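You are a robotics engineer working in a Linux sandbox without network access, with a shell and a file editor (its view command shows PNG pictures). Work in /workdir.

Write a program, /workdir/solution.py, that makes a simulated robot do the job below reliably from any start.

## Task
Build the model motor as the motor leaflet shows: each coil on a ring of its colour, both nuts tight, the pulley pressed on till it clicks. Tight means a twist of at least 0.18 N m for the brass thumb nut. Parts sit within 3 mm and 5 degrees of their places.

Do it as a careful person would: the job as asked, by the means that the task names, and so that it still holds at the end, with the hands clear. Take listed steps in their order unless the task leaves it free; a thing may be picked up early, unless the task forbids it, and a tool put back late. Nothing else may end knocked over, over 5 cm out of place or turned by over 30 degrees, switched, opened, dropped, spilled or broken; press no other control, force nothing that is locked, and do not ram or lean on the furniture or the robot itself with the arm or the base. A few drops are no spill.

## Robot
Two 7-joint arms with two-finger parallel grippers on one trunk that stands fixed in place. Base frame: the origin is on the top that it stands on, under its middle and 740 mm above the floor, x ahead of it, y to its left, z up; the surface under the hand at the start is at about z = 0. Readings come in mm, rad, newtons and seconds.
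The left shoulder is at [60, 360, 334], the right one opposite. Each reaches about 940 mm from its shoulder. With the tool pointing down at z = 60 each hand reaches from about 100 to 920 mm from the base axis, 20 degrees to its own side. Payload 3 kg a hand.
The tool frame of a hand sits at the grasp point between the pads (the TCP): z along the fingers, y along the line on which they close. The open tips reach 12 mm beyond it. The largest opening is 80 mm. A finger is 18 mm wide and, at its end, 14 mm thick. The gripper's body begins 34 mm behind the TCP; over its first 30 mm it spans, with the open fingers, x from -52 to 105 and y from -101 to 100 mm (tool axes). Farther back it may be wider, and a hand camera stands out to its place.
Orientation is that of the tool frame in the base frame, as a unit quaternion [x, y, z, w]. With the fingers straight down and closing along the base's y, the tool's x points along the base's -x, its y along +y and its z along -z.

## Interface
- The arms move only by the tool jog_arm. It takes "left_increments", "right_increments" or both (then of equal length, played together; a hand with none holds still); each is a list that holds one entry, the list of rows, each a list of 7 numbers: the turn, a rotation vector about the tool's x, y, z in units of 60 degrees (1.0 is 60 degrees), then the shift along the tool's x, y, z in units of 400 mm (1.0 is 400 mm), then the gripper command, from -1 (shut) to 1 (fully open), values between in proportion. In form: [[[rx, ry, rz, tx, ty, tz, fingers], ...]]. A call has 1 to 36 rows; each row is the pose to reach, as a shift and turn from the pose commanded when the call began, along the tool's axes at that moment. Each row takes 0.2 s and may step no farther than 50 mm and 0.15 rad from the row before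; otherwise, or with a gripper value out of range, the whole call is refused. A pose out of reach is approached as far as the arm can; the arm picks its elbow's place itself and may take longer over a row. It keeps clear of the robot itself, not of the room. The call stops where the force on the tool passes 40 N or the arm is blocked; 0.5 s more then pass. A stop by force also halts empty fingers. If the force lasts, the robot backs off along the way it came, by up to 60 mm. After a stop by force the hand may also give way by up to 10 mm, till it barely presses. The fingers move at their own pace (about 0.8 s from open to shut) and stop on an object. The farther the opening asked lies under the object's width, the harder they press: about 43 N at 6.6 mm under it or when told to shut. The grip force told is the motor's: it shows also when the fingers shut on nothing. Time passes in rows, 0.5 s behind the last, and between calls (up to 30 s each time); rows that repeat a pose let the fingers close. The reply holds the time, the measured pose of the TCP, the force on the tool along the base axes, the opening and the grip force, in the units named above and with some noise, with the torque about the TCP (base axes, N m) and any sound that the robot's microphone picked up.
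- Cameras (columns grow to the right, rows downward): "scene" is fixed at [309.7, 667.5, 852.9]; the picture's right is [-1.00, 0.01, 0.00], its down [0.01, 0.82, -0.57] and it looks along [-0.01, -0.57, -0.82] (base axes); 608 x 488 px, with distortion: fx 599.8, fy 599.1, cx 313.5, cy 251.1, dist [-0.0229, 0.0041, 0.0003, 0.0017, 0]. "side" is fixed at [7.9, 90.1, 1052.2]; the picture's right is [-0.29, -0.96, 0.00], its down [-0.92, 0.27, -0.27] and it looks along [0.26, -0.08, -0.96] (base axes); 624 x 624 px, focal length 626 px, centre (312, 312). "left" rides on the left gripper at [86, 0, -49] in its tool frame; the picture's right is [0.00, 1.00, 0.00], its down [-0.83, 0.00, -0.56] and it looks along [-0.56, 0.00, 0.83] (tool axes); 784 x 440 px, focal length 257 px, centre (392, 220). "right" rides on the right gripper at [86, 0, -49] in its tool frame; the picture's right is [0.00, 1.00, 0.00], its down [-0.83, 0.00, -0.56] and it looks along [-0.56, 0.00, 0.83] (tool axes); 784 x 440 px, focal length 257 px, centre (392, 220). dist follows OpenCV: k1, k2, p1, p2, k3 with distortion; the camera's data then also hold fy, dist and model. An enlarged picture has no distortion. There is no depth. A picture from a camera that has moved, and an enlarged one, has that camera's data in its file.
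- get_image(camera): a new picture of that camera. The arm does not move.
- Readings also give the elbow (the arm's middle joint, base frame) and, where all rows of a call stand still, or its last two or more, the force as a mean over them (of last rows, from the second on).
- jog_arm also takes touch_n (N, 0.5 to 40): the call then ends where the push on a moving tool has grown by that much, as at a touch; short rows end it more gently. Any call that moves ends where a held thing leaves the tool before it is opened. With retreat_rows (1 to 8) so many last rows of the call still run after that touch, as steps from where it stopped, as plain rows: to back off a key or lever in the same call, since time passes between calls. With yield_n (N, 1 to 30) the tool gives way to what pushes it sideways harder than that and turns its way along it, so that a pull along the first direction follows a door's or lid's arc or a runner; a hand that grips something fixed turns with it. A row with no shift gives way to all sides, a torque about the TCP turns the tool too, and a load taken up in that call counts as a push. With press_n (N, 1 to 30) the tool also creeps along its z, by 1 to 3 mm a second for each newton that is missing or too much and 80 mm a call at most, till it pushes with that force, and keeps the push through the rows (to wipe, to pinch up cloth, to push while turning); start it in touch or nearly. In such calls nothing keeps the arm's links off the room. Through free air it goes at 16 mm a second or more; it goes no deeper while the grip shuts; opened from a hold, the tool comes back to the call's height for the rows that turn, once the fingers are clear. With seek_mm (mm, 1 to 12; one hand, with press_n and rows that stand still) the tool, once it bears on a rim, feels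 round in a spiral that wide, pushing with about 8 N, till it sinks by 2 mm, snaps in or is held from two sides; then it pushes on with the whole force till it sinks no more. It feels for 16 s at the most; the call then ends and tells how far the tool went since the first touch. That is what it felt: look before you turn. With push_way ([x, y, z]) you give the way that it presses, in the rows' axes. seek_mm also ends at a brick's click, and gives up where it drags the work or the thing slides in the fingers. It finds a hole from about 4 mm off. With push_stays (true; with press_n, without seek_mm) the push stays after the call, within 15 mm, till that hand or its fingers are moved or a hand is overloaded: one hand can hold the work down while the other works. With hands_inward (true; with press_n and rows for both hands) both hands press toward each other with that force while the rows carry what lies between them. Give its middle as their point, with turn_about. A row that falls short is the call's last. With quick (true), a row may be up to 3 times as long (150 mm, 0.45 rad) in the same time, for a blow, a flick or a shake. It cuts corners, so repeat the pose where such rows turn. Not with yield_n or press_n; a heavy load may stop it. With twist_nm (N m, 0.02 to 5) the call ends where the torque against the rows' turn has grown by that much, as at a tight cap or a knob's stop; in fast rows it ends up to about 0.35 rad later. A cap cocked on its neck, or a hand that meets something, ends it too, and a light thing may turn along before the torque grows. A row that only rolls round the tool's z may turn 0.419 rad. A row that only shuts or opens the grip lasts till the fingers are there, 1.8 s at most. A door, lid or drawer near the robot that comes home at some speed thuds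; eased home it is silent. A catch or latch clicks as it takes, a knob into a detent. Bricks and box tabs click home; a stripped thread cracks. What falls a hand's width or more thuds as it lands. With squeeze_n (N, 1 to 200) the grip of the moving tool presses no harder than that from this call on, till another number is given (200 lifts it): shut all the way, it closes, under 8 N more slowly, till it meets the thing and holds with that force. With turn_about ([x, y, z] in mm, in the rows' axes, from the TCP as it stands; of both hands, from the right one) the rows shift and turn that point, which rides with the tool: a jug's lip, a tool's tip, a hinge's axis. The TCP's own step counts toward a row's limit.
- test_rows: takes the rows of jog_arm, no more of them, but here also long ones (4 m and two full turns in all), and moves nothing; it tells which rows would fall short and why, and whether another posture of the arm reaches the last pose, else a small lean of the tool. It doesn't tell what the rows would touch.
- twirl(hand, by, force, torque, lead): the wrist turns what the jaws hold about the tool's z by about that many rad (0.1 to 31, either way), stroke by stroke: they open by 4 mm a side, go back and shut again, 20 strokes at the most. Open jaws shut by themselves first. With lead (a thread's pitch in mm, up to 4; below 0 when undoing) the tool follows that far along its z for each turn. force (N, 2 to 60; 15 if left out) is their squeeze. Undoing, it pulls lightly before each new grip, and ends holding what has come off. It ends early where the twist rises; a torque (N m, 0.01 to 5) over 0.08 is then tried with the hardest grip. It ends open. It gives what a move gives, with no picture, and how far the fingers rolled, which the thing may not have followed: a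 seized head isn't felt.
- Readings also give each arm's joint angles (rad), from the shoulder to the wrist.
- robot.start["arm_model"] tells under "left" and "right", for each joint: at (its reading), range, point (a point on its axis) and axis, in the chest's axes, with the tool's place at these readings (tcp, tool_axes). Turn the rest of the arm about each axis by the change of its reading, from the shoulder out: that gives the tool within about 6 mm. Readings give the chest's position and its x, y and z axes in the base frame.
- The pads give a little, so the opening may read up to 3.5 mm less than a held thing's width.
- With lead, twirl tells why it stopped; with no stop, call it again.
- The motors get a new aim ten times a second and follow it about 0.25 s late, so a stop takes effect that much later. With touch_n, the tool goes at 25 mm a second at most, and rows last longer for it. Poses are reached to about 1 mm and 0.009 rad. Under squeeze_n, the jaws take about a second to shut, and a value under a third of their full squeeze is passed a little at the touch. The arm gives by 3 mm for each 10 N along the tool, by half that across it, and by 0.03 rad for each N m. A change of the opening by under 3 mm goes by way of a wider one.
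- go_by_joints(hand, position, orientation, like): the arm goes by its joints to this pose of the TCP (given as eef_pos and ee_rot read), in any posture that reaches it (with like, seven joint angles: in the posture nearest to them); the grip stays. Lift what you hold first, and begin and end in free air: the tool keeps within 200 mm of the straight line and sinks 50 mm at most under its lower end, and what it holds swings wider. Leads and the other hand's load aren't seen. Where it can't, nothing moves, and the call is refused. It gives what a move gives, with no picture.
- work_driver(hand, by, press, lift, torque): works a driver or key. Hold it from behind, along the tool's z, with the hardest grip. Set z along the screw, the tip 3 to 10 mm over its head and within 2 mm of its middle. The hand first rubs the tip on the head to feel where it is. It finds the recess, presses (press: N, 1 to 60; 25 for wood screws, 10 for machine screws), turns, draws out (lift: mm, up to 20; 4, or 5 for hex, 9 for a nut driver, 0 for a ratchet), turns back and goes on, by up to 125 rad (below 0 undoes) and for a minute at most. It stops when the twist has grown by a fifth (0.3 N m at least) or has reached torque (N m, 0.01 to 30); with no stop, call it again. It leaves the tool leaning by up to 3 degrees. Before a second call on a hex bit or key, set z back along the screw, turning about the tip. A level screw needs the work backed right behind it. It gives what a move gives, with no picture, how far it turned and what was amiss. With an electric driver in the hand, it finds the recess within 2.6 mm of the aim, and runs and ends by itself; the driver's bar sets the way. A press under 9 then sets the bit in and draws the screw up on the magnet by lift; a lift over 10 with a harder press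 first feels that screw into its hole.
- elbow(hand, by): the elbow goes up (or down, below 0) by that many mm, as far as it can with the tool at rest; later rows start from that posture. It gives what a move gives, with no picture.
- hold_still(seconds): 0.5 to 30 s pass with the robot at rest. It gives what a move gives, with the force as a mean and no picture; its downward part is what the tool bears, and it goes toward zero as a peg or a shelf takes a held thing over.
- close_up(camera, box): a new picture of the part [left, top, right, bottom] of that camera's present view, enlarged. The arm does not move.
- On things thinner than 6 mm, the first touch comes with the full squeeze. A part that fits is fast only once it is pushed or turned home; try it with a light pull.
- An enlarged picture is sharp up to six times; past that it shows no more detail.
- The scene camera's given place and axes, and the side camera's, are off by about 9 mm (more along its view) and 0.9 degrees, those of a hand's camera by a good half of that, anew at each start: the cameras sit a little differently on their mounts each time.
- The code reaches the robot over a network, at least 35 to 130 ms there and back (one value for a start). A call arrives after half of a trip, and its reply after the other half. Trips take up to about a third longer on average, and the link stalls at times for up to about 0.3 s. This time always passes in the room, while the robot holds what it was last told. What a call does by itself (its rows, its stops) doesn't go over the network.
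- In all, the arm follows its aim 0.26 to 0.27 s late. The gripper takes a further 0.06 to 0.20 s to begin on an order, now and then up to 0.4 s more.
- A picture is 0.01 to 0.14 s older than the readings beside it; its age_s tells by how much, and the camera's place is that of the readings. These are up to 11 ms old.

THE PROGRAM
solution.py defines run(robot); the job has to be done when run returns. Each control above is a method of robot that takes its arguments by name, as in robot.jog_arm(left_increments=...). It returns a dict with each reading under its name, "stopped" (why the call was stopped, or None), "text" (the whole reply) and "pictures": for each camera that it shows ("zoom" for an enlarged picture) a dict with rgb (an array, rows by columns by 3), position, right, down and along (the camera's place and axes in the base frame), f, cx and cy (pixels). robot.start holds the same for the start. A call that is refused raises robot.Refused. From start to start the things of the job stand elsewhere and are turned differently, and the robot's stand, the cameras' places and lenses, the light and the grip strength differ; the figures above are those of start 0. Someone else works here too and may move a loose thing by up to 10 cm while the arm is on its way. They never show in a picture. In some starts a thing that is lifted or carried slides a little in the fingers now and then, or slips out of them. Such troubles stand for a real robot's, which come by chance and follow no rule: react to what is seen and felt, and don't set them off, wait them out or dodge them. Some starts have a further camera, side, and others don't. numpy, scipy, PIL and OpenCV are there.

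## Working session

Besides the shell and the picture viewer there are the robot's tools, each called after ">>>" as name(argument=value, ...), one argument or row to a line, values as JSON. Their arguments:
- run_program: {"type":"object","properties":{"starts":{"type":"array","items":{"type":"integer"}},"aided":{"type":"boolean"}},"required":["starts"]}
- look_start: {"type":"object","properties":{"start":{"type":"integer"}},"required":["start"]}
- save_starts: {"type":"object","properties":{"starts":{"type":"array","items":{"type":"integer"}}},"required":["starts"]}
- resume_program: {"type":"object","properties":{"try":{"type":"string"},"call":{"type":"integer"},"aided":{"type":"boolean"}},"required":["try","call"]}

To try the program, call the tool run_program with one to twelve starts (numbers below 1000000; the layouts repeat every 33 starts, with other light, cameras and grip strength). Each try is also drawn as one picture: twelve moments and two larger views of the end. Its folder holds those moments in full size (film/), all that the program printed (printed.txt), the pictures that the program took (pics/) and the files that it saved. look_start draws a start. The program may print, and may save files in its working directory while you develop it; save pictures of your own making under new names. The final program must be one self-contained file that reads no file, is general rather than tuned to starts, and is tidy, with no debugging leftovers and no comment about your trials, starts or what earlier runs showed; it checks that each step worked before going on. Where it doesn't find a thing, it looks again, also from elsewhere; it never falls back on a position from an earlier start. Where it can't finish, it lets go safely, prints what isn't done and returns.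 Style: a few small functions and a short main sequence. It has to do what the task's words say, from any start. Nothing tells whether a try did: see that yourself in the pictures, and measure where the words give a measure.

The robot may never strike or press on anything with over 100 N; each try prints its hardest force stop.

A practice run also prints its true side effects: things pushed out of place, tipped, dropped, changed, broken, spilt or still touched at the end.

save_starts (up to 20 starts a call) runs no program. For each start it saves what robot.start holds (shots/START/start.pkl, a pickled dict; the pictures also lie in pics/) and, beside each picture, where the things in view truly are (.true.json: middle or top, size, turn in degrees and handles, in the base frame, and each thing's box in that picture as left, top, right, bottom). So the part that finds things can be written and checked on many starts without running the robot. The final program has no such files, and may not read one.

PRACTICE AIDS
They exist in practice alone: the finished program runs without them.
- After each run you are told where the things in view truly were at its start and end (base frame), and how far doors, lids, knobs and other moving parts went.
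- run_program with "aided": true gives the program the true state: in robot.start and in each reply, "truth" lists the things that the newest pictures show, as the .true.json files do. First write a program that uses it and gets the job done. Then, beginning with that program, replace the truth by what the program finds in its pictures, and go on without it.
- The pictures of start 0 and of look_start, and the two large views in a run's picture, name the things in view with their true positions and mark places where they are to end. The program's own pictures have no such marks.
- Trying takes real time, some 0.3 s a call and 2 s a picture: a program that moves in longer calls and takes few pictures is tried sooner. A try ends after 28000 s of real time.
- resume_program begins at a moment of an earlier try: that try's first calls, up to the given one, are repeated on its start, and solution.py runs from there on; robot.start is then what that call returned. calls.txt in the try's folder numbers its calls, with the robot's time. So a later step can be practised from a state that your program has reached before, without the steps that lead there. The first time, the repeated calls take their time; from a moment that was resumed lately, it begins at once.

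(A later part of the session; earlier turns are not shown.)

View /workdir/v/a.png

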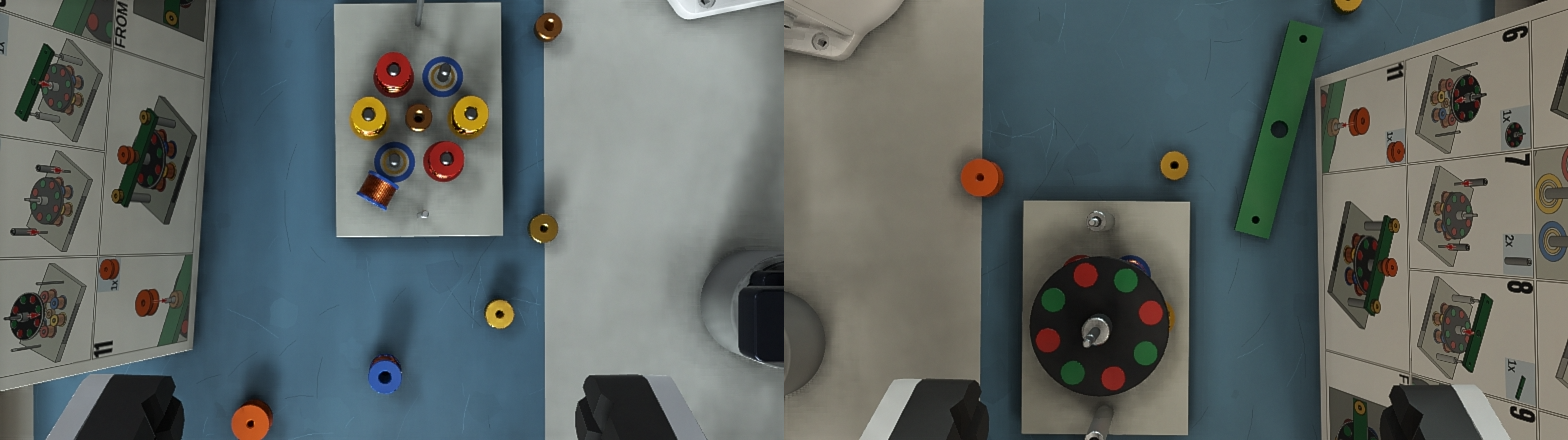

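```bash
cd /workdir; ls src; wc -l solution.py; grep -n "^def \|^class " solution.py | sed -n 1,260p
```

```text
a_head.py
b_kit.py
c_arm.py
d_plan.py
dev.py
e_see.py
f_map.py
g_find.py
h_bench.py
i_handle.py
j_main.py
1739 solution.py
21:class Trouble(Exception):
25:def unit(v):
29:def turn(axis, degrees):
33:def spin(vector):
37:def swing(a, b):
42:def angle(a, b):
46:def gap(a, b):
51:def pointing(yaw, tilt=0.0):
56:def ring(radius, count):
60:def line(a, b):
67:def grid(centre, reach, step):
81:class Shape:
136:def turned(*profile):
142:def block(half_x, half_y, top):
147:class Kind:
193:class Thing:
250:def hand_boxes(opening):
261:def clearance(pos, rot, boxes, cloud, cap=30.0):
271:def lowest(pos, rot, boxes):
275:def least_height(rot, ledge=1.5):
281:def wrist(q):
286:class Chain:
340:class Hand:
446:class Plan:
483:def robot_cloud(hands):
491:def arm_clearance(joints, cloud, cap=30.0):
498:def with_room(plans, cloud, least=0.5):
507:def postures(chain, plans, wrists, since):
521:def reachable(plans, cloud, wrists=(0,), holding=None):
535:def route_room(hand, way, cloud):
547:def steadied(hand, start, end, depth=3):
562:def routes(hand, goal):
578:def travel(plan, cloud, retreats=2):
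598:def retreat(hand, cloud):
617:class View:
693:def white_of(views):
701:def sample(image, pixels):
705:def behind_boxes(points, eye, low, high):
710:def behind(points, eye, thing):
727:def outline(thing, view, screens=()):
745:def agreement(thing, view, shifts, size, screens=()):
754:def misfits(thing, view, size, screens=()):
772:def robust_step(jacobian, offsets, weights, give, gone):
781:def fit(thing, views, give, sizes, axes=np.eye(3), screens=()):
803:def texture(view):
810:def level_map(view, z):
816:def matched_points(view, others, patterns):
835:def relief(views):
842:def agreed_points(reliefs):
851:def obstacles(points, things):
882:def tinted(hsv, tint):
887:def colours(view, points):
892:def likely(kind, view, places):
904:def resting(kind, tilts):
915:def best(things):
919:def nearest(views, thing, count):
923:def apart(things, least):
932:def guesses(poses, view, places, size, screens):
946:def overlap(thing, view):
959:def scales(thing, views, size):
965:def settled(thing, views, size, screens=()):
975:def placed(thing, view, shifts, screens=()):
981:def examined(kind, place, views, screens):
990:def search(kind, views, places, count=1, screens=(), least=SURE):
1011:def calibrate(plate, views, size):
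1033:class Bench:
1123:def look(hand, point=None, span=None):
1136:def sweep(bench, hand, attempt, middle=0.0, reach=900.0):
1149:def near_views(bench, hands, target, wishes):
1164:def take_stock(bench, wide, large):
1188:def survey(bench, attempt):
1222:def ring_tint(views, centre):
1228:def look_round(bench, attempt, screens):
1238:def refound(motor, views, screens, reach=24):
1263:class Step:
1274:def grasps(hand, thing, bold=False):
1305:def placing(hand, held, goal, rise):
1312:def placings(bench, hand, held, q, step):
1320:def leans(held):
1325:def possible_grasps(bench, thing, cloud, bold):
1330:def grasp_plans(bench, step, things, bold):
1344:def free_shifts(bench, thing, lengths):
1357:def pushes(bench, thing, shift, cost):
1371:def prospect(bench, thing, cloud, bold=False):
1377:def remedies(bench, thing):
1391:def nudge(bench, thing):
1402:def close_look(bench, hand, thing):
1415:def fetch(bench, step, things):
1449:def free_spots(bench, centre, reach):
1460:def handy_spots(bench, step):
1466:def set_down(bench, hand, wished=()):
1495:def in_hand(hand):
1510:def line_up(bench, hand, step):
1525:def lower(hand, aim, enough):
1535:def free_roll(hand, pos, cloud, way):
1545:def stroke(hand, pos, cloud, twist):
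1559:def tighten(bench, attempt, step):
1584:def press_on(hand, aim):
1593:def put_on(bench, hand, step):
1608:def sits(bench, views, step, within):
1627:def leaflet(rings):
1637:def free_hands(bench):
1654:def shut_in(bench, thing, steps):
1665:def make_room(bench, attempt, steps):
1675:def try_step(bench, step):
1687:def there_already(bench, step):
1697:def carry_out(bench, attempt, step):
1706:def withdraw(bench, attempt):
1712:def persist(bench, name, action, *details):
1725:def run(robot):
```

```bash
cd /workdir; cat ed.py; cat py.sh; ls -dt */ | head; ls -d tries/041* 2>/dev/null; cat exp/n1.py
```

```text
def sub(f,a,b):
    f=[x for x in __import__('glob').glob('/workdir/src/*.py') if x.split('/')[-1].startswith(f+'_')][0] if len(f)==1 else f
    s=open(f).read();assert s.count(a)==1,(f,a,s.count(a));open(f,'w').write(s.replace(a,b))
def between(f,a,b,new):
    f=[x for x in __import__('glob').glob('/workdir/src/*.py') if x.split('/')[-1].startswith(f+'_')][0] if len(f)==1 else f
    s=open(f).read();i=s.index(a);j=s.index(b,i+1) if b else len(s);open(f,'w').write(s[:i]+new+s[j:])
#!/bin/bash
cd /workdir; PYTHONPATH=/workdir:$PYTHONPATH exec python3 "$@"
runs/
src/
__pycache__/
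exp/
v/
shots/
pics/
start0/
from dv import *
from multiprocessing import Pool
def staged(run,n):
    b=bench_of(run);steps=leaflet(['red','yellow','blue']*2)
    for s in steps[:n]:
        b.loose.remove(b.parts(s.kind)[-1 if s.kind is BUSH else 0]);b.add(s.kind,s.seat)
    return b,steps[n]
def report(b,t,tag):
    out=[tag,t.kind.name,t.middle.round().tolist()];t0=time.time()
    if possible_grasps(b,t,b.cloud(t),False) or possible_grasps(b,t,b.cloud(t),True): return out+['graspable']
    for k,g in enumerate(remedies(b,t)):
        ps=sorted([p for r in g if r[2]<np.inf for p in pushes(b,*r)],key=lambda p:p.cost)
        if ps: return out+['group',k,len(ps),[(p.hand.side[0],p.stroke.round().tolist()[:2],round(p.cost),round(float(np.degrees(np.arcsin(p.rot[2,0]))))) for p in ps[:2]],round(time.time()-t0)]
    b.surroundings = b.surroundings[KDTree(t.skin).query(b.surroundings)[0] > 22]
    g=possible_grasps(b,t,b.cloud(t),False) or possible_grasps(b,t,b.cloud(t),True)
    if g: return out+['trimmed']
    return out+['NONE',round(time.time()-t0)]
def case(k):
    if k==0:
        b,s=staged('036_start284',9);b.loose=[t for t in b.loose if t.kind is not SPACER]
        t=Thing(SPACER,np.array([478.,-91,8]),turn('z',-2)@turn('x',90));b.loose.append(t);return report(b,t,'614')
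    if k==1:
        b=bench_of('038_start302');ly=min(b.parts(BUSH),key=lambda t:abs(t.axis[2]));b,s=staged('038_start302',11);b.loose=[t for t in b.loose if t.kind is not BUSH]+[ly];return report(b,b.loose[-1],'L5')
    run={2:'038_start303',3:'038_start328',4:'037_start265',5:'037_start267'}[k]
    b,s=staged(run,10);return report(b,b.parts(BRIDGE)[0],run)
if __name__=='__main__':
    for r in Pool(2).imap(case,range(6)): print(*r,flush=True)
```

```bash
cd /workdir; sed -n 1030,1739p solution.py
```

```text
EYE, SIGHT = np.array([86.0, 0.0, -49.0]), np.array([-0.56, 0.0, 0.83])  # a hand's camera in the tool frame


class Bench:
    """The hands, and what is known of the things about them."""

    def __init__(self, robot):
        self.hands = [Hand(robot, side) for side in ("left", "right")]
        self.surroundings = robot_cloud(self.hands)
        self.motor = self.stand = None  # the motor is the base plate with all that sits on it
        self.stand_place = None  # where the stand was first seen
        self.wanted = list(PARTS)  # the kinds of the parts that are not yet on the motor
        self.loose = []
        self.last = None  # the plan that a hand last went for
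        self.failed = []  # plans that came to nothing in this step

    def things(self):
        return [thing for thing in (self.motor, self.stand, *self.loose) if thing]

    def parts(self, kind):
        return [thing for thing in self.loose if thing.kind is kind]

    def cloud(self, *without):
        return np.vstack([self.surroundings] + [thing.skin for thing in self.things() if thing not in without])

    def add(self, kind, seat):
        """Notes that a part is on the motor."""
        self.wanted.remove(kind)
        self.failed = []
        self.motor = self.motor.plus(kind.shape.at(seat))

    def park(self, hand):
        """Takes a hand high up to its own side; False if it does not get there."""
        side = np.sign(hand.chain.shoulder[1])
        pos = np.array([150.0, 750.0 * side, 380.0])
        if gap(hand.pos, pos) < 20:
            return True
        plans = reachable([Plan(hand, pos, pointing(yaw * side), pos) for yaw in (75, 0, 150)], self.surroundings)
        for _ in range(4):
            if any(travel(plan, self.cloud()) for plan in plans):
                return True
            if not retreat(hand, self.cloud()):
                hand.jog(hand.aim[0] + 40 * UP, touch_n=10)
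        return False

    def ranked(self, plans):
        """Plans, the cheapest first, where those that are like ones that went wrong cost more."""
        bumps = [bump for hand in self.hands for bump in hand.bumps]
        plans = [replace(plan, cost=plan.cost + 30 * sum(map(plan.resembles, self.failed))
                         + 120 * sum(plan.passes(*bump) for bump in bumps)) for plan in plans]
        return sorted(plans, key=lambda plan: plan.cost)

    def arrive(self, plans, retreats=2):
        """Takes a hand over the first plan that proves possible, the other hand out of its way; None if none does."""
        tried, failures = [], Counter()
        for plan in self.ranked(plans):
            hand, group = plan.hand, (plan.hand, round(plan.rot[2, 0], 1))
            if failures[group] >= 6 or any(map(plan.resembles, tried)):
                continue
            tried.append(plan)
            failures[group] += 1
            self.last = plan
            if not self.park(self.hands[hand is self.hands[0]]):
                raise Trouble("the other arm does not get out of the way")
            if hand.may_reach(plan.over, plan.rot):
                if not hand.held and abs(hand.width - plan.opening) > 1.5:
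                    hand.fingers(plan.opening)
                if travel(plan, self.cloud()) and hand.can_jog(plan.pos, plan.rot):
                    return plan
            self.failed += [plan, plan]
        if retreats and tried and retreat(tried[-1].hand, self.cloud()):
            return self.arrive(plans, retreats - 1)
        return None

    def refind(self, views, *screens):
        """Notes where some views show the motor."""
        self.motor = refound(self.motor, views, screens)
        if self.motor.score < 0.8 * SURE:
            raise Trouble("the base plate is not where it was")

    def levels(self, centre, reach):
        """The places about a centre at which a loose part could rest: on the table, on the stand and on the motor."""
        flat = grid(centre * [1, 1, 0], reach, 2)
        on_stand = self.stand.covers(flat) if self.stand else np.zeros(len(flat), bool)
        over_motor = flat[self.motor.covers(flat) & (gap(flat, self.motor.pos) > 20)]
        rods, on_motor = np.array(self.motor.shape.rods), []
        margins = cdist(over_motor[:, :2], self.motor.at(rods[:, :3] * [1, 1, 0])[:, :2]) - rods[:, 2]
        for z in {*rods[rods[:, 2] > 40, 4], *(block[3] for block in self.motor.shape.blocks)}:
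            rising = (rods[:, 3] < z + 10) & (rods[:, 4] > z)
            on_motor.append(over_motor[(margins[:, rising] > 11).all(1)] + z * UP)
        return flat[~on_stand & ~self.motor.covers(flat)], flat[on_stand] + SLAB_TOP * UP, np.vstack(on_motor)


def look(hand, point=None, span=None):
    """A view from a hand's camera: all of it, or enlarged so that it is about span wide at a point."""
    if point is None:
        return View(hand.robot.get_image(camera=hand.side)["pictures"][hand.side], hand)
    lens = hand.robot.start["pictures"][hand.side]
    size = np.array(lens["rgb"].shape[1::-1])
    x, y, depth = np.array([[0, 1, 0], np.cross(SIGHT, [0, 1, 0]), SIGHT]) @ (hand.rot.T @ (point - hand.pos) - EYE)
    half = size * np.clip(span * lens["f"] / depth / size[0], 1 / 6, 1) / 2
    middle = np.clip(size / 2 + lens["f"] * np.array([x, y]) / depth, half, size - half)
    reply = hand.robot.close_up(camera=hand.side, box=np.r_[middle - half, middle + half].round().astype(int).tolist())
    return View(reply["pictures"]["zoom"], hand)


def sweep(bench, hand, attempt, middle=0.0, reach=900.0):
    """Wide and enlarged views from high over a hand's half of the table; each attempt takes them from elsewhere."""
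    side, shift = np.sign(hand.chain.shoulder[1]), (0, 40, -40)[attempt % 3]
    rot, pairs = pointing(-90 * side, 34), []
    eyes = [np.array([x + shift, side * (20 + 100 * k + shift), 480])
            for k, x in enumerate((300, 380, 260, 340, 410, 280, 360, 290, 370))]
    for eye in eyes[::1 if abs(hand.pos[1]) < 400 else -1]:
        pos = eye - rot @ EYE
        if abs(eye[1] - middle) < reach and bench.arrive(reachable([Plan(hand, pos, rot, pos)], bench.surroundings)):
            pairs.append((look(hand), look(hand, eye * [1, 1, 0], 730)))
    return [wide for wide, _ in pairs], [large for _, large in pairs]


def near_views(bench, hands, target, wishes):
    """Views of a point from close by, one for each tilt wished for, with the hand turned another way for each."""
    cloud, views = bench.cloud(), []
    for wish in wishes:
        plans = []
        for hand, yaw, tilt, distance in product(hands, range(0, 360, 20), set(wishes), (200, 280)):
            rot = pointing(yaw, tilt)
            pos = target - rot @ (EYE + distance * SIGHT)
            if all(angle(rot[:, 1], view.tool[1][:, 1]) > 55 for view in views):
                plans.append(Plan(hand, pos, rot, pos, 4 * (tilt != wish) + distance / 10))
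        if plan := bench.arrive(reachable(with_room(plans, cloud, 20), cloud)):
            views.append(look(plan.hand, target, 380))
    return views


def take_stock(bench, wide, large):
    """Finds the stand and the loose parts in the views of a sweep; each is first looked for where its kind is kept."""
    area, found = (bench.motor.pos, (346, 540)), []
    for found_stand in search(STAND, wide, np.vstack(bench.levels(*area)[:2]) * [1, 1, 0])[:1]:
        if not bench.stand:
            bench.stand, bench.stand_place = found_stand, found_stand.pos
        elif gap(found_stand.pos, bench.stand.pos) > 4:
            bench.stand = found_stand
    table, stand, motor = bench.levels(*area)
    clear = table[KDTree(bench.surroundings[:, :2]).query(table[:, :2], distance_upper_bound=20)[0] > 20]
    orders = {SPACER: (stand, motor, clear), ROTOR: (np.vstack([table, stand * [1, 1, 0]]), stand, motor)}
    for kind, count in Counter(bench.wanted).items():
        own = []
        for places in orders.get(kind, (table, stand, motor)):
            if sum(thing.score > SURE + 0.06 for thing in own) < count:
                least = SURE if places is motor else 0.85 * SURE
                own = apart(own + search(kind, large, places, count, [bench.motor], least), 15)
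        found += own[:count + 2]
    bench.loose = []
    for thing in apart(found, 12):
        if len(bench.parts(thing.kind)) < bench.wanted.count(thing.kind):
            bench.loose.append(thing)


def survey(bench, attempt):
    """Finds the base plate, fits the cameras to it, finds the parts and maps all else; gives the rings' colours."""
    bench.motor = bench.stand = None
    wide, large = {}, {}
    for hand in bench.hands:
        hand.jog(np.array([min(hand.pos[0], 520), hand.pos[1], 400.0]))
    for hand in bench.hands:
        wide[hand], large[hand] = sweep(bench, hand, attempt)
        hand.mount, hand.white = np.zeros(6), white_of(wide[hand])
    plates = search(PLATE, sum(wide.values(), []), grid(np.array([380.0, 0.0, 0.0]), (300, 760), 2))
    if not plates:
        raise Trouble("the base plate is not to be seen")
    far = {}
    for hand in bench.hands:
        far[hand] = nearest(wide[hand], plates[0], 4) + nearest(large[hand], plates[0], 4)
    for hand in sorted(bench.hands, key=lambda hand: -gap(hand.chain.shoulder, plates[0].pos)):
        bench.motor = calibrate(plates[0], far[hand], 10)
    reliefs = {view: points for views in wide.values() for view, points in relief(views).items()}
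    bench.surroundings = np.vstack([robot_cloud(bench.hands), obstacles(agreed_points(reliefs), [bench.motor])])
    for hand in bench.hands[::-1]:
        near = near_views(bench, [hand], bench.motor.at(30 * UP), (0, 34, 0, 34))
        plate = calibrate(bench.motor, far[hand] + near, 6)
        bench.motor = plate if len(near) > 2 else bench.motor
    take_stock(bench, sum(wide.values(), []), sum(large.values(), []))
    bench.surroundings = np.vstack([robot_cloud(bench.hands), obstacles(agreed_points(reliefs), bench.things())])
    for spacer in bench.parts(SPACER):
        if bench.stand and bench.stand.covers(spacer.pos) and spacer.axis[2] > 0.96:
            bench.stand = bench.stand.plus(PEG.at(spacer.within(bench.stand.pos, bench.stand.rot).pos))
    rings = [ring_tint(sum(large.values(), []), bench.motor.at(core + SLAB_TOP * UP)) for core in CORES]
    if any(rings.count(tint) != 2 for tint in COILS):
        raise Trouble("the colours of the rings are not clear")
    return rings


def ring_tint(views, centre):
    """The colour of the ring round a core."""
    hsv = np.vstack([colours(view, centre + ring(15.7, 40)) for view in views if gap(view.eye, centre) < 200])
    return max(COILS, key=lambda tint: tinted(hsv, tint).sum())


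def look_round(bench, attempt, screens):
    """Finds the motor, the stand and the loose parts anew, from above."""
    wide, large = [], []
    for hand in bench.hands:
        own = sweep(bench, hand, attempt - 1, bench.motor.pos[1], 480)
        wide, large = wide + own[0], large + own[1]
    bench.motor = refound(bench.motor, nearest(wide, bench.motor, 3), screens, 160)
    take_stock(bench, wide, large)


def refound(motor, views, screens, reach=24):
    """The motor as some views show it: about where it was, or else pushed aside by up to reach."""
    found = best(settled(motor, views, size, screens) for size in (1.5, 4.0))
    if found.score < SURE + 0.1:
        yaws = np.linspace(-reach, reach, 17) / 4
        poses = [Thing(motor.kind, np.zeros(3), turn("z", yaw) @ motor.rot) for yaw in yaws]
        for guess in apart(guesses(poses, views[0], grid(motor.pos, reach, 4), 4.0, screens), 10)[:4]:
            other = settled(guess, views, 4.0, screens)
            found = other if other.score > max(found.score + 0.05, 0.8 * SURE) else found
    return found


# ---------------------------------------------------------------- taking and putting down

TILTS = (0, 15, -15, 30, -30, 48, 58)  # at which a hand can work just over the table; the last is a bold one
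SPARE = 10.0  # the fingers open so much wider than a part
DETOUR = 200.0  # the cost of putting a part down and taking it anew
HOVER = 22.0  # a held part is looked at this far over the place where it enters
SHORT = {SPACER: 45.0, NUT: 8.3}  # so far over their seats these parts are on their studs, to slide or be turned down
LEEWAY = {NUT: 9.0, PULLEY: 0.0}  # how far from its seat a part may be seen, if not 3 mm; the pulley has to be heard
NUT_GRIP = 17.5 * UP  # the TCP over a nut's seat while it turns the nut
TIGHT = (0.36, 0.3, 0.24)  # N m; the twists to try on a nut, as weak fingers slip before they reach the first


@dataclass(eq=False)
class Step:
    """A part of the leaflet: its seat on the base plate, and the height of its foot as it begins to enter."""
    kind: Kind
    seat: np.ndarray
    entry: float

    def done(self, motor):
        """The part as it is to sit."""
        return Thing(self.kind, motor.at(self.seat), motor.rot)


def grasps(hand, thing, bold=False):
    """The poses in which a hand could grip a thing; with bold ones the closing fingers shift or turn it a little."""
    kind, skin, plans = thing.kind, thing.skin, []
    level = abs(thing.axis[2]) > 0.96
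    lying = kind.small and not level
    length = thing.rot[:, 1] if kind is BRIDGE else thing.axis
    step = (10 if bold else 15) if level and kind is not BRIDGE else 90 if lying and bold else 180
    yaws = np.degrees(np.arctan2(length[1], length[0])) * (step >= 90) + np.arange(0, 360, step)
    offsets = (0, 25, -25, 45, -45) if kind is BRIDGE else (0,)
    ends = [thing, thing.reversed()] if kind.reversible and not level else [thing]
    shifts = (0, 7, -7, 14, -14, 20, -20) if bold and kind.small else (0,)
    skews = (0, 15, -15, 30, -30) if bold and lying else (0,)
    foot, ledge = skin[:, 2].min(), kind.ledge if thing.axis[2] > 0.96 else 1.5
    for yaw, tilt, offset, end in product(yaws, TILTS[:None if bold else -1], offsets, ends):
        square = pointing(yaw, tilt)
        waist = end.at([0, offset, 7 if kind is ROTOR and thing.axis[2] < 0 else kind.waist])
        waist = thing.middle if abs(square[:, 1] @ thing.axis) > 0.7 else waist
        away = -square @ PAD * (1 + 0.5 * (tilt > 50))
        away[2] = max(away[2], foot + least_height(square, ledge) - waist[2])
        held = end.within(waist + away, square)
        for shift, skew in product(shifts, skews):
            rot = turn("z", skew) @ square
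            pos = waist + turn("z", skew) @ away + shift * rot[:, 1]
            width = kind.width if kind is ROTOR else round(2 * abs((skin - pos) @ rot[:, 1]).max())
            cost = 0.2 * (abs(tilt) * level + abs(offset)) + abs(shift) + 0.5 * abs(skew) + 2 * (hand.pos[2] > 350)
            way_out = 50 * unit(UP - rot[:, 2] * kind.small) if bold else 90 * UP
            plans.append(Plan(hand, pos, rot, pos + way_out, cost, opening=width + (6 if bold else SPARE),
                              thing=thing, held=held))
    return [plan for plan in plans if plan.opening <= 80 and (kind.small or plan.room(skin) > 1)]


def placing(hand, held, goal, rise):
< truncated lines 277-394 >
... break
        else:
            nudge(bench, things[0])
            raise Trouble("no hand gets at it")
        hand, thing = plan.hand, plan.thing
        hand.ease(plan.short(40), plan.rot)
        close_look(bench, hand, thing)
        aim = min(grasps(hand, thing, bold), key=plan.apart)
        if plan.apart(aim) < 12:
            break
        hand.jog(plan.over)
    else:
        raise Trouble("it does not look the same twice")
    hand.go(aim.short(25), aim.rot)
    hand.ease(aim.pos, aim.rot)
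    hand.fingers(0)
    if not -4.5 < hand.width - aim.held.span < 1.5:
        raise Trouble("the fingers did not close on it")
    held = aim.held.moved(hand.rot.T @ (aim.pos - hand.pos) * [1, 0, 1])
    hand.ease(aim.short(15), aim.rot)
    bench.loose.remove(thing)
    hand.held = held
    hand.jog(aim.over, step=20)
    return hand


def free_spots(bench, centre, reach):
    """Places on the table about a centre; roomy ones near the motor and far from the shoulders come first."""
    spots = grid(centre * [1, 1, 0], reach, 30)
    spots = spots[(spots[:, 0] > 40) & (spots[:, 0] < 510) & (abs(spots[:, 1]) < 680)]
    room = np.minimum(KDTree(bench.cloud()[:, :2]).query(spots[:, :2])[0], 100)
    cramp = sum(np.maximum(400 - gap(spots, hand.chain.shoulder), 0) for hand in bench.hands)
    merits = room - 0.5 * cramp - 0.05 * gap(spots, bench.motor.pos)
    marks = [Thing(BUSH, spot, score=merit) for spot, merit in zip(spots[room > 40], merits[room > 40])]
    return [mark.pos for mark in apart(marks, 55)]


def handy_spots(bench, step):
    """A few free spots from which the part of a step could be taken straight to its seat."""
    return list(islice((spot for spot in free_spots(bench, bench.motor.pos * [1, 0.7, 0], 330) if any(
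        plan.cost < DETOUR for plan in grasp_plans(bench, step, [Thing(step.kind, spot)], False))), 4))


def set_down(bench, hand, wished=()):
    """Puts a held part on the table, as nearly upright as the hand can, and on a spot wished for if it can."""
    held, plans, cloud = hand.held, [], bench.cloud()
    near = [spot for spot in free_spots(bench, hand.pos, 240)
            if gap(spot, hand.chain.shoulder) < 380 or not wrist(hand.q)]
    spots, others = [*wished, *free_spots(bench, bench.motor.pos * [1, 0.7, 0], 330)[:6], *near[:6]], KDTree(cloud)
    for (rank, spot), (tilt, lean) in product(enumerate(spots), zip(TILTS, leans(held))):
        for yaw in range(0, 360, 30) if lean < leans(held).min() + 20 else ():
            rot = pointing(yaw, tilt)
            pos = spot - rot @ held.middle * [1, 1, 0]
            pos[2] = max(0.5 - (held.skin @ rot[2]).min(), least_height(rot))
            cost = 3 * rank + 30 * (rank >= len(wished)) + 2 * lean + 0.1 * abs(tilt)
            if others.query(held.moved(pos, rot).skin[::3])[0].min() > 10:
                plans.append(Plan(hand, pos, rot, pos + 80 * UP, cost, opening=held.span + SPARE))
    plan = bench.arrive(reachable(with_room(plans, cloud, 8), cloud, holding=hand.q))
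    if not plan:
        raise Trouble("there is nowhere to put it down")
    hand.jog(plan.pos, plan.rot, step=10, touch_n=4)
    left = held.moved(hand.pos, hand.rot)
    hand.release()
    hand.jog(plan.pos + 40 * UP)
    poses = [pose.moved(left.middle * [1, 1, 0]) for pose in resting(left.kind, left.kind.tilts)]
    bench.loose.append(min(poses, key=lambda pose: cdist(pose.skin[::3], left.skin).min(1).mean()))
    close_look(bench, hand, bench.loose[-1])
    hand.jog(plan.over)


# ---------------------------------------------------------------- putting parts on the motor

def in_hand(hand):
    """The held part in the tool frame, as the hand's camera shows it; between the pads it can slide down and swing."""
    held, pad, across = hand.held.moved(hand.pos, hand.rot), hand.pos + hand.rot @ PAD, hand.rot[:, 1]
    view, found = look(hand, held.middle, 2 * np.ptp(held.skin, axis=0).max() + 50), []
    axes = np.c_[np.cross(across, UP), across, UP]
    for swings, rises in (([0], [0]), ([0], range(-25, 7)), (np.linspace(-0.7, 0.7, 14), range(-24, 7, 2))):
        shifts = np.array(list(product((-1.5, 0, 1.5), (-1, 0, 1), rises))) @ axes.T
        guess = best(placed(held.moved(-pad).moved(pad, spin(a * across)), view, shifts) for a in swings)
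        found.append(fit(guess, [view], [0.5, 0.5, 1, 0.01, 0.03, 0.01], scales(held, [view], 1.0), axes))
    seen = max(found, key=lambda thing: thing.score - 0.08 * found.index(thing))
    if seen.score < 0.6 * SURE:
        raise Trouble("the camera does not show it between the fingers")
    return seen.within(hand.pos, hand.rot)


def line_up(bench, hand, step):
    """Brings the held part over its seat, by sight; gives the pose that seats it, or None if there is no way."""
    for _ in range(4):
        plan = bench.arrive(placings(bench, hand, hand.held, hand.q, step))
        if not plan:
            return None
        goal = plan.thing.within(bench.motor.pos, bench.motor.rot)
        hand.held = in_hand(hand)
        bench.refind([look(hand)], hand.held.moved(hand.pos, hand.rot))
        aim = placing(hand, hand.held, goal.moved(bench.motor.pos, bench.motor.rot), plan.over[2] - plan.pos[2])
        if plan.apart(aim) < 8:
            return aim
    raise Trouble("it does not stay over its seat")


def lower(hand, aim, enough):
    """Lowers a part, feeling for the way in if it catches; True if it gets to within enough of its seat."""
    if not hand.jog(aim.pos + 3 * UP, aim.rot, step=5, touch_n=5)["stopped"]:
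        hand.jog(aim.pos - 6 * UP, step=1.5, touch_n=5)
    for _ in range(2):
        if hand.pos[2] > aim.pos[2] + enough:
            hand.jog(rest=3, press_n=12, seek_mm=3, push_way=(-hand.rot[2]).tolist())
    return hand.pos[2] < aim.pos[2] + enough


def free_roll(hand, pos, cloud, way):
    """How far a hand can roll one way (1 or -1) about a place, in rad."""
    chain, boxes, by = hand.chain, hand_boxes(NUT.width + SPARE), 0.0
    sense = way * np.sign(chain.axes[6] @ chain.tool[:, 2])
    left = (chain.high[6] - hand.q[6] if sense > 0 else hand.q[6] - chain.low[6]) - 0.6
    while by < left and clearance(pos, hand.rot @ spin(way * (by + 0.2) * UP), boxes, cloud) > 3:
        by += 0.2
    return way * by


def stroke(hand, pos, cloud, twist):
    """Turns the nut under a hand, fast with a light grip or firmly for a tight twist; True if it meets the twist."""
    hand.roll(free_roll(hand, pos, cloud, -1))
    hand.go(pos, swing(hand.rot[:, 2], -UP) @ hand.rot)
    hand.fingers(0, 200 if twist in TIGHT else 15)
    if abs(hand.width - NUT.width) > 4.5:
        raise Trouble("the fingers did not close on it")
    hand.jog(pos - UP)
    by = free_roll(hand, pos, cloud, 1)
    reply = hand.roll(min(by, 0.8), 0.04, twist_nm=twist) if twist in TIGHT else hand.roll(by, twist_nm=twist)
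    hand.fingers(NUT.width + SPARE)
    return "torque grew" in str(reply["stopped"])


def tighten(bench, attempt, step):
    """Turns a nut that sits on its stud down until it is tight."""
    if attempt:
        look_round(bench, attempt, [])
    pos, cloud = step.done(bench.motor).at(NUT_GRIP), bench.cloud()
    plans = [Plan(hand, pos, pointing(yaw), pos + 25 * UP, opening=NUT.width + SPARE)
             for hand in bench.hands for yaw in range(0, 360, 15)]
    plan = bench.arrive(reachable(with_room(plans, cloud, 3), cloud, (0, 1, -1)))
    if not plan:
        raise Trouble("no hand gets at it")
    hand = plan.hand
    bench.refind([look(hand)])
    pos, cloud = step.done(bench.motor).at(NUT_GRIP), bench.cloud()
    hand.go(pos + 25 * UP, plan.rot)
    hand.ease(pos, plan.rot)
    for _ in range(24):
        if stroke(hand, pos, cloud, 0.1) and any(stroke(hand, pos, cloud, twist) for twist in TIGHT):
            break
    else:
        raise Trouble("it does not get tight")
    hand.jog(pos + 25 * UP, step=15)
    if not sits(bench, [look(hand)], step, 3.0):
        raise Trouble("it is not down on the bridge")


def press_on(hand, aim):
    """Presses the pulley on, harder and harder; True once it clicks."""
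    replies = [hand.jog(aim.pos - 3 * UP, aim.rot, step=5, touch_n=6)]
    for options in ({"press_n": 12, "seek_mm": 3}, {"press_n": 20}, {"press_n": 28}):
        if not any("snap" in reply["text"] for reply in replies):
            replies.append(hand.jog(rest=4, push_way=(-hand.rot[2]).tolist(), **options))
    return any("snap" in reply["text"] for reply in replies)


def put_on(bench, hand, step):
    """Puts the held part on the motor and lets go; False if the part is still in the hand."""
    for _ in range(3):
        aim = line_up(bench, hand, step)
        if not aim:
            break
        hand.go(aim.over - (HOVER - 4) * UP, aim.rot)
        if press_on(hand, aim) if step.kind is PULLEY else lower(hand, aim, SHORT.get(step.kind, 2)):
            hand.release(5)
            hand.jog(hand.aim[0] + 45 * UP, step=25)
            return True
        hand.jog(hand.aim[0] + (aim.over - hand.pos)[2] * UP, step=15)
    return False


def sits(bench, views, step, within):
    """Whether some views show the part of a step on its seat; one that is stuck above it is noted as loose."""
    bench.refind(views, step.done(bench.motor))
    goal, heights = step.done(bench.motor), np.arange(step.entry - step.seat[2] + 2)[:, None] * UP
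    sizes, screens = scales(goal, views, 1.5), [bench.motor]
    seated, stuck = (fit(guess, views, [0.7, 0.7, 0.7, lean, lean, 0.005], sizes, screens=screens)
                     for guess, lean in ((goal, 0.02), (placed(goal, views[0], heights, screens), 0.05)))
    seen = stuck if stuck.score > seated.score + 0.1 else seated
    if seen.score < 0.8 * SURE:
        return False
    bench.loose = [thing for thing in bench.loose if gap(thing.middle, seen.middle) > 10 or thing.kind is not step.kind]
    if np.linalg.norm(seen.middle - goal.middle) >= within or angle(seen.axis, UP) > 5:
        bench.loose.append(seen)
        return False
    return True


# ---------------------------------------------------------------- the job

def leaflet(rings):
    """The steps of the leaflet in their order, given the colours of the rings."""
    coils = [Step(COILS[tint], core + 20 * UP, 46) for tint in ("red", "yellow", "blue")
             for core, own in zip(CORES, rings) if own == tint]
    return [Step(BUSH, 12 * UP, 20), *coils, Step(ROTOR, 14 * UP, 30),
            *(Step(SPACER, stud + 20 * UP, 100) for stud in STUDS),
            Step(BRIDGE, 80 * UP, 118), Step(BUSH, 82 * UP, 118),
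            *(Step(NUT, stud + 90 * UP, 100) for stud in STUDS), Step(PULLEY, 106 * UP, 118)]


def free_hands(bench):
    """Puts down what a hand holds, and lifts the hands out of the work."""
    for hand in bench.hands:
        try:
            if hand.held:
                set_down(bench, hand)
        except Trouble as trouble:
            print(f"putting a part down: {trouble}")
            if hand.held:
                hand.held = None
                hand.jog(hand.aim[0] * [1, 1, 0], step=10, touch_n=4)
        if hand.pos[2] < 170 or not hand.opening:
            hand.fingers(hand.width + SPARE)
        if hand.pos[2] < 170:
            hand.jog(hand.aim[0] * [1, 1, 0] + 170 * UP, step=20, touch_n=15)


def shut_in(bench, thing, steps):
    """True if a hand gets at a small part now, and hardly at all once the motor stands beside it."""
    if not thing.kind.small or gap(thing.pos, bench.motor.pos) > 240:
        return False
    later = np.vstack([bench.cloud(*bench.loose)] + [step.done(bench.motor).skin for step in steps])
    if possible_grasps(bench, thing, later, False):
        return False
    ways_now, ways_later = (len(possible_grasps(bench, thing, cloud, True)) for cloud in (bench.cloud(thing), later))
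    return ways_now > 2 * ways_later


def make_room(bench, attempt, steps):
    """Moves those parts out into the open that the growing motor would shut in."""
    if attempt:
        look_round(bench, attempt, [])
    for thing in list(bench.loose):
        if shut_in(bench, thing, steps):
            step = next(step for step in steps if step.kind is thing.kind)
            set_down(bench, fetch(bench, step, [thing]), handy_spots(bench, step))


def try_step(bench, step):
    """Fetches a part, turns it over on the table as often as it needs, and puts it on the motor."""
    for _ in range(4):
        hand = fetch(bench, step, bench.parts(step.kind))
        if put_on(bench, hand, step):
            if step.kind is PULLEY or sits(bench, [look(hand)], step, LEEWAY.get(step.kind, 3.0)):
                return
            raise Trouble("it is not on its seat")
        set_down(bench, hand, handy_spots(bench, step))
    raise Trouble("it does not go on")


def there_already(bench, step):
    """True if a part for a step is missing from the table and turns out to be on its seat, a nut on its thread."""
    goal = step.done(bench.motor)
    elsewhere = [thing for thing in bench.parts(step.kind) if gap(thing.middle, goal.middle) > 15]
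    if sum(thing.score > SURE + 0.06 for thing in elsewhere) >= bench.wanted.count(step.kind):
        return False
    views = near_views(bench, bench.hands, goal.middle, (0, 0))
    return bool(views) and sits(bench, views, step, LEEWAY.get(step.kind, 3.0))


def carry_out(bench, attempt, step):
    """Does one step; after a mishap it first looks round again."""
    if attempt:
        look_round(bench, attempt, [step.done(bench.motor)])
    if not (attempt and there_already(bench, step)):
        try_step(bench, step)
    bench.add(step.kind, step.seat)


def withdraw(bench, attempt):
    free_hands(bench)
    if not all([bench.park(hand) for hand in bench.hands]):
        raise Trouble("an arm does not get away")


def persist(bench, name, action, *details):
    """Tries an action until it works; after each mishap the hands are freed."""
    for attempt in range(8):
        try:
            if attempt:
                free_hands(bench)
            return action(bench, attempt, *details)
        except (Trouble, bench.hands[0].robot.Refused, ValueError, IndexError, cv2.error) as trouble:
            print(f"{name}, attempt {attempt + 1}: {trouble}")
            bench.failed += [bench.last] if bench.last else []
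    raise Trouble(f"{name} did not work")


def run(robot):
    bench = Bench(robot)
    try:
        steps = leaflet(persist(bench, "looking over the table", survey))
        with suppress(Trouble):
            persist(bench, "making room", make_room, steps)
        for step in steps:
            persist(bench, f"putting on the {step.kind.name}", carry_out, step)
            if step.kind is NUT:
                persist(bench, "tightening the nut", tighten, step)
        print("The motor is built.")
    except Trouble as trouble:
        print(f"Stopped: {trouble}. Not on the motor: {', '.join(kind.name for kind in bench.wanted)}.")
    with suppress(Trouble):
        persist(bench, "clearing the hands", withdraw)
```

```bash
cd /workdir; ls runs | tail -8; cat runs/041_start744/printed.txt | tail -30; cat runs/041_start793/printed.txt | tail -20; cat dv.py; cat src/dev.py
```

```text
040_start614
040_start650
041_start700
041_start722
041_start744
041_start765
041_start793
041_start812
putting on the bush, attempt 1: it is no longer where it was
putting on the blue coil, attempt 1: it slipped out of the fingers
putting on the blue coil, attempt 2: it slipped out of the fingers
putting on the blue coil, attempt 3: it slipped out of the fingers
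putting on the blue coil, attempt 4: it does not go on
putting on the blue coil, attempt 5: it does not go on
putting on the blue coil, attempt 6: it does not go on
putting on the blue coil, attempt 7: it does not go on
putting on the blue coil, attempt 8: it does not go on
Stopped: putting on the blue coil did not work. Not on the motor: rotor, bridge, pulley, blue coil, nut, spacer, blue coil, bush, nut, spacer.
putting on the blue coil, attempt 1: it slipped out of the fingers
putting on the bridge, attempt 1: it slipped out of the fingers
putting on the bridge, attempt 2: it slipped out of the fingers
putting on the bridge, attempt 3: no hand gets at it
putting on the bridge, attempt 4: no hand gets at it
putting on the bridge, attempt 5: no hand gets at it
putting on the bridge, attempt 6: no hand gets at it
putting on the bridge, attempt 7: no hand gets at it
putting on the bridge, attempt 8: no hand gets at it
Stopped: putting on the bridge did not work. Not on the motor: bridge, pulley, nut, bush, nut.
"""offline access to the sources"""
import glob,pickle,json,sys,time
import numpy as np
np.set_printoptions(suppress=True,precision=2,linewidth=200)
for _f in sorted(glob.glob('/workdir/src/[a-z]_*.py')):
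    exec(compile(open(_f).read(),_f,'exec'),globals())
def log(*a): print(*a)
def dump(*a,**k): pass
class Fake:
    def __init__(s,i): s.start=pickle.load(open(f'/workdir/shots/{i}/start.pkl','rb'))
def fake_hands(i=0):
    r=Fake(i);return [Hand(r,s) for s in('left','right')]
import cv2,os
from mont import mont
class H0:
    def __init__(s,mount=None): s.mount=np.zeros(6) if mount is None else np.array(mount,float);s.width=80.;s.white=np.ones(3)
_CAM=np.array([[0,1,0],[-0.8290,0,-0.5592],[-0.5592,0,0.8290]]).T
def pic(f):
    j=json.load(open(f[:-4]+'.json'));j['rgb']=cv2.imread(f)[:,:,::-1].copy();return j
def view(f,hand=None,width=80.,n=None):
    if n is not None: f=glob.glob(f'/workdir/runs/{f}/pics/{n:03d}_*.png')[0]
    j=pic(f);h=hand or H0();A=Rotation.from_matrix(np.transpose([j[k] for k in('right','down','along')])).as_matrix()
    h.rot=A@_CAM.T;h.pos=np.array(j['position'])-h.rot@[86,0,-49];h.width=width
    v=View(j,h);v.name=f;return v
def draw(v,things,scale=1,screens=(),im=None,col=(0,255,0),label=True):
    if im is None: im=cv2.resize(v.rgb[:,:,::-1],None,fx=scale,fy=scale,interpolation=cv2.INTER_CUBIC)
    for t in things:
        p,n,l=outline(t,v,screens)
        for uv in (v.project(p)+.5)*scale-.5: cv2.circle(im,tuple(np.round(uv*8).astype(int).tolist()),6,col,-1,cv2.LINE_AA,3)
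        if label and len(p): cv2.putText(im,f'{t.kind.name} {t.score:.2f}',tuple((v.project(p).max(0)*scale).astype(int).tolist()),0,.4,(0,255,255),1)
    return im
def crop(v,t,half,out=240,screens=(),dots=True):
    c=v.project(t.middle);r=half/v.pixel(t.middle);k=out/(2*r)
    M=np.array([[k,0,out/2-k*c[0]],[0,k,out/2-k*c[1]]]);im=cv2.warpAffine(v.rgb[:,:,::-1].copy(),M,(out,out),flags=cv2.INTER_CUBIC)
    if dots:
        for uv in v.project(outline(t,v,screens)[0]): cv2.circle(im,tuple(np.round((M@[*uv,1])*8).astype(int).tolist()),7,(0,255,0),-1,cv2.LINE_AA,3)
    return im
KINDS={'bronze bush':BUSH,'brass thumb nut':NUT,'belt pulley':PULLEY,'spacer tube':SPACER,'magnet rotor':ROTOR,'bearing bridge':BRIDGE,**{k.name:k for k in COILS.values()}}
def true_things(i):
    from truth import things
    out=[]
    for t in things(i%33):
        k=KINDS.get(t['name'])
        if k:
            x=Thing(k,np.array([*t['centre'][:2],t['foot_top_z'][0]],float),turn('z',t['yaw']+90));x.t=t;out.append(x)
    return out
def load_survey(run,L=None,R=None):
    L=L or H0();R=R or H0();wide=[];tiles=[];h=None
    for f in sorted(glob.glob(f'/workdir/runs/{run}/pics/*.png')):
        b=os.path.basename(f)
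        if b.startswith('000'):continue
        if 'zoom' not in b: h=L if 'left' in b else R;wide.append(view(f,h))
        else: tiles.append(view(f,h))
        if len(tiles)==18:break
    for h in(L,R):h.white=white_of([v for v in wide if v.hand is h])
    return wide,tiles
def plan_view(points,k=1.0):
    im=np.zeros((int(1050*k),int(2000*k),3),np.uint8);p=points[np.argsort(points[:,2])]
    ij=((p[:,:2]-CORNER)*k).astype(int);ok=((ij>=0)&(ij<im.shape[:2])).all(1);ij=ij[ok];z=p[ok,2]
    c=cv2.applyColorMap((np.sqrt(np.clip((z+10)/300,0,1))*255).astype(np.uint8)[:,None],cv2.COLORMAP_TURBO)[:,0]
    for dx in(0,1):
        for dy in(0,1): im[np.minimum(ij[:,0]+dx,im.shape[0]-1),np.minimum(ij[:,1]+dy,im.shape[1]-1)]=c
    return im
STARTS=(34,38,40,53,55,54,62,42,36,39,52,64)

PLATES={34:(315,30),38:(315,30),40:(315,-70),53:(315,30),55:(265,-420),54:(315,-270),62:(265,-20),42:(315,-70),36:(315,130),39:(315,30),52:(315,230),64:(315,30)}
def calibrated(s):
    m=pickle.load(open('/workdir/v/mounts.pkl','rb'))[s];L,R=H0(m[0]),H0(m[1]);W,T=load_survey(f'019_start{s}',L,R)
    return L,R,W,T,Thing(PLATE,np.array([*PLATES[s],.3]))
KN={k.name:k for k in (*PARTS,PLATE,STAND)}
def dumps(run):
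    files=[f for f in sorted(glob.glob(f'/workdir/runs/{run}/pics/*.png'),key=lambda f:int(os.path.basename(f).split('_')[0])) if not os.path.basename(f).startswith('000')]
    def th(x):
        if isinstance(x,list): return [th(y) for y in x]
        k=KN[x[0]]
        return Thing(replace(k,shape=Shape(*x[4])) if k is PLATE else k,x[1],x[2],x[3])
    class D:
        def __init__(s,tag,vs,ts): s.tag=tag;s.vs=vs;s.__dict__.update({k:th(t) for k,t in ts.items()});s.k=vs[0]['call']
        @property
        def view(s):
            d=s.vs[0];h=H0(d['mount']);h.white=d['white'];v=view(files[d['call']],h,d['width']);v.tool=d['tool'];assert np.allclose(v.place,d['place']);return v
    return [D(*d) for d in pickle.load(open(f'/workdir/runs/{run}/dumps.pkl','rb'))]
def show(ds,cols=4,scale=.5,out='v/a.png',dots=True):
    ims=[]
    for d in ds:
        v=d.view;ims.append(draw(v,(d.found or [d.guess]) if dots else [],1,getattr(d,'screens',()),label=False))
    mont(ims,cols,'/workdir/'+out,[f"{d.tag} {d.k} {d.guess.kind.name} {d.found[0].score if d.found else 0:.2f}" for d in ds],scale)
def surveyed(run):
    """hands, wide views, large views and the plate of a dev run"""
    H={'left':H0(),'right':H0()}
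    for tag,vs,ts in pickle.load(open(f'/workdir/runs/{run}/dumps.pkl','rb')): H[vs[0]['side']].mount=vs[0]['mount']
    W,T=load_survey(run,H['left'],H['right'])
    return H,W,T,Thing(PLATE,*pickle.load(open(f'/workdir/runs/{run}/bench.pkl','rb'))[1])
def bench_of(run):
    K={k.name:k for k in PARTS};C,m,s,lo=pickle.load(open(f'/workdir/runs/{run}/bench.pkl','rb'));b=Bench(Fake(int(run.split('start')[1])%33))
    b.surroundings=np.vstack([b.surroundings,C[int(np.flatnonzero(C[:,2]==400)[-1])+1:]]);b.motor,b.stand,b.loose=Thing(PLATE,*m),Thing(STAND,*s),[Thing(K[n],p,r) for n,p,r in lo];b.stand_place=b.stand.pos
    for sp in b.parts(SPACER):
        if b.stand.covers(sp.pos): b.stand=b.stand.plus(PEG.at(sp.within(b.stand.pos,b.stand.rot).pos))
    return b

# ---- development only
import time as _time
_LOG = open("log.txt", "w")
np.set_printoptions(suppress=True, precision=1, linewidth=200)
def log(*a):
    print(*a, file=_LOG, flush=True)
class Spy:
    def __init__(self, robot):
        self._r = robot; self.start = robot.start; self.Refused = robot.Refused; self.n = 0; self.k = 0; self.t = 0
    def __getattr__(self, name):
        def call(**kw):
            side = kw.get("hand") or kw.get("camera") or ("left" if "left_increments" in kw else "right")
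            args = {k: v for k, v in kw.items() if not k.endswith("increments") and k not in ("hand", "camera", "like", "orientation", "position")}
            self.n += 1
            try:
                r = getattr(self._r, name)(**kw)
            except self.Refused as e:
                self.n -= 1
                log(f"  #{self.n} {name} {side} REFUSED {e}", np.round(kw.get("position", 0)), np.round(kw.get("like", 0), 2).tolist()); raise
            if isinstance(r, str): log("STR", r); return r
            extra = [l for l in r["text"].split("\n") if not l.startswith(("left_", "right_", "chest", "time_s", "left joints", "right joints", "head", "taken")) and "has an f" not in l and "stops so far" not in l]
            extra = [l.replace("the force on the tool changed by as much as was asked; the commanded pose now lies on the row's line, as far along as the tool got", "TOUCH") for l in extra]
            if name == "test_rows":
                if "every row" not in r["text"]: log(f"  #{self.n} test {side[0]}", "NO CLEAR" if "no clear" in r["text"] else "other posture", len(kw[side + "_increments"][0]), *__import__("re").findall(r"\((row[^;]*);", r["text"])[:1])
            elif "time_s" in r:
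                rows = kw.get(side + "_increments")
                d = np.array(rows[0][-1][3:6]) * 400 if rows else ""
                dq = f"dq {abs(np.array(kw['like']) - r[side + '_joint angles']).max():.2f}" if "like" in kw else ""
                log(f"  #{self.n} t{r['time_s']} {name} {side[0]} {d} {args or ''} -> {r[side + '_eef_pos']} F{r[side + '_contact_force']} T{r[side + '_wrist_torque'][2]} w{r[side + '_width']} g{r[side + '_grip_force']} {dq}", extra or "")
            else:
                for p in r["pictures"].values(): p["call"] = self.k; self.k += 1
                log(f"  #{self.n} {name} {side[0]} {args or ''} pic {self.k - 1}", extra or "")
            return r
        return call
import pickle as _pickle
_DUMPS = []
def dump(tag, views, **things):
    def plain(x):
        return [plain(y) for y in x] if isinstance(x, (list, tuple)) else (x.kind.name, x.pos, x.rot, x.score, (x.shape.rods, x.shape.blocks, x.shape.circles))
    _DUMPS.append((tag, [dict(call=v.call, place=v.place, tool=v.tool, width=v.width, mount=v.hand.mount.copy(), white=v.hand.white, side=v.hand.side) for v in views], {k: plain(t) for k, t in things.items()}))
    _pickle.dump(_DUMPS, open("dumps.pkl", "wb"))
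_init = View.__init__
def _spy_init(self, picture, hand):
    _init(self, picture, hand); self.call = picture.get("call"); self.width = hand.width
View.__init__ = _spy_init
```

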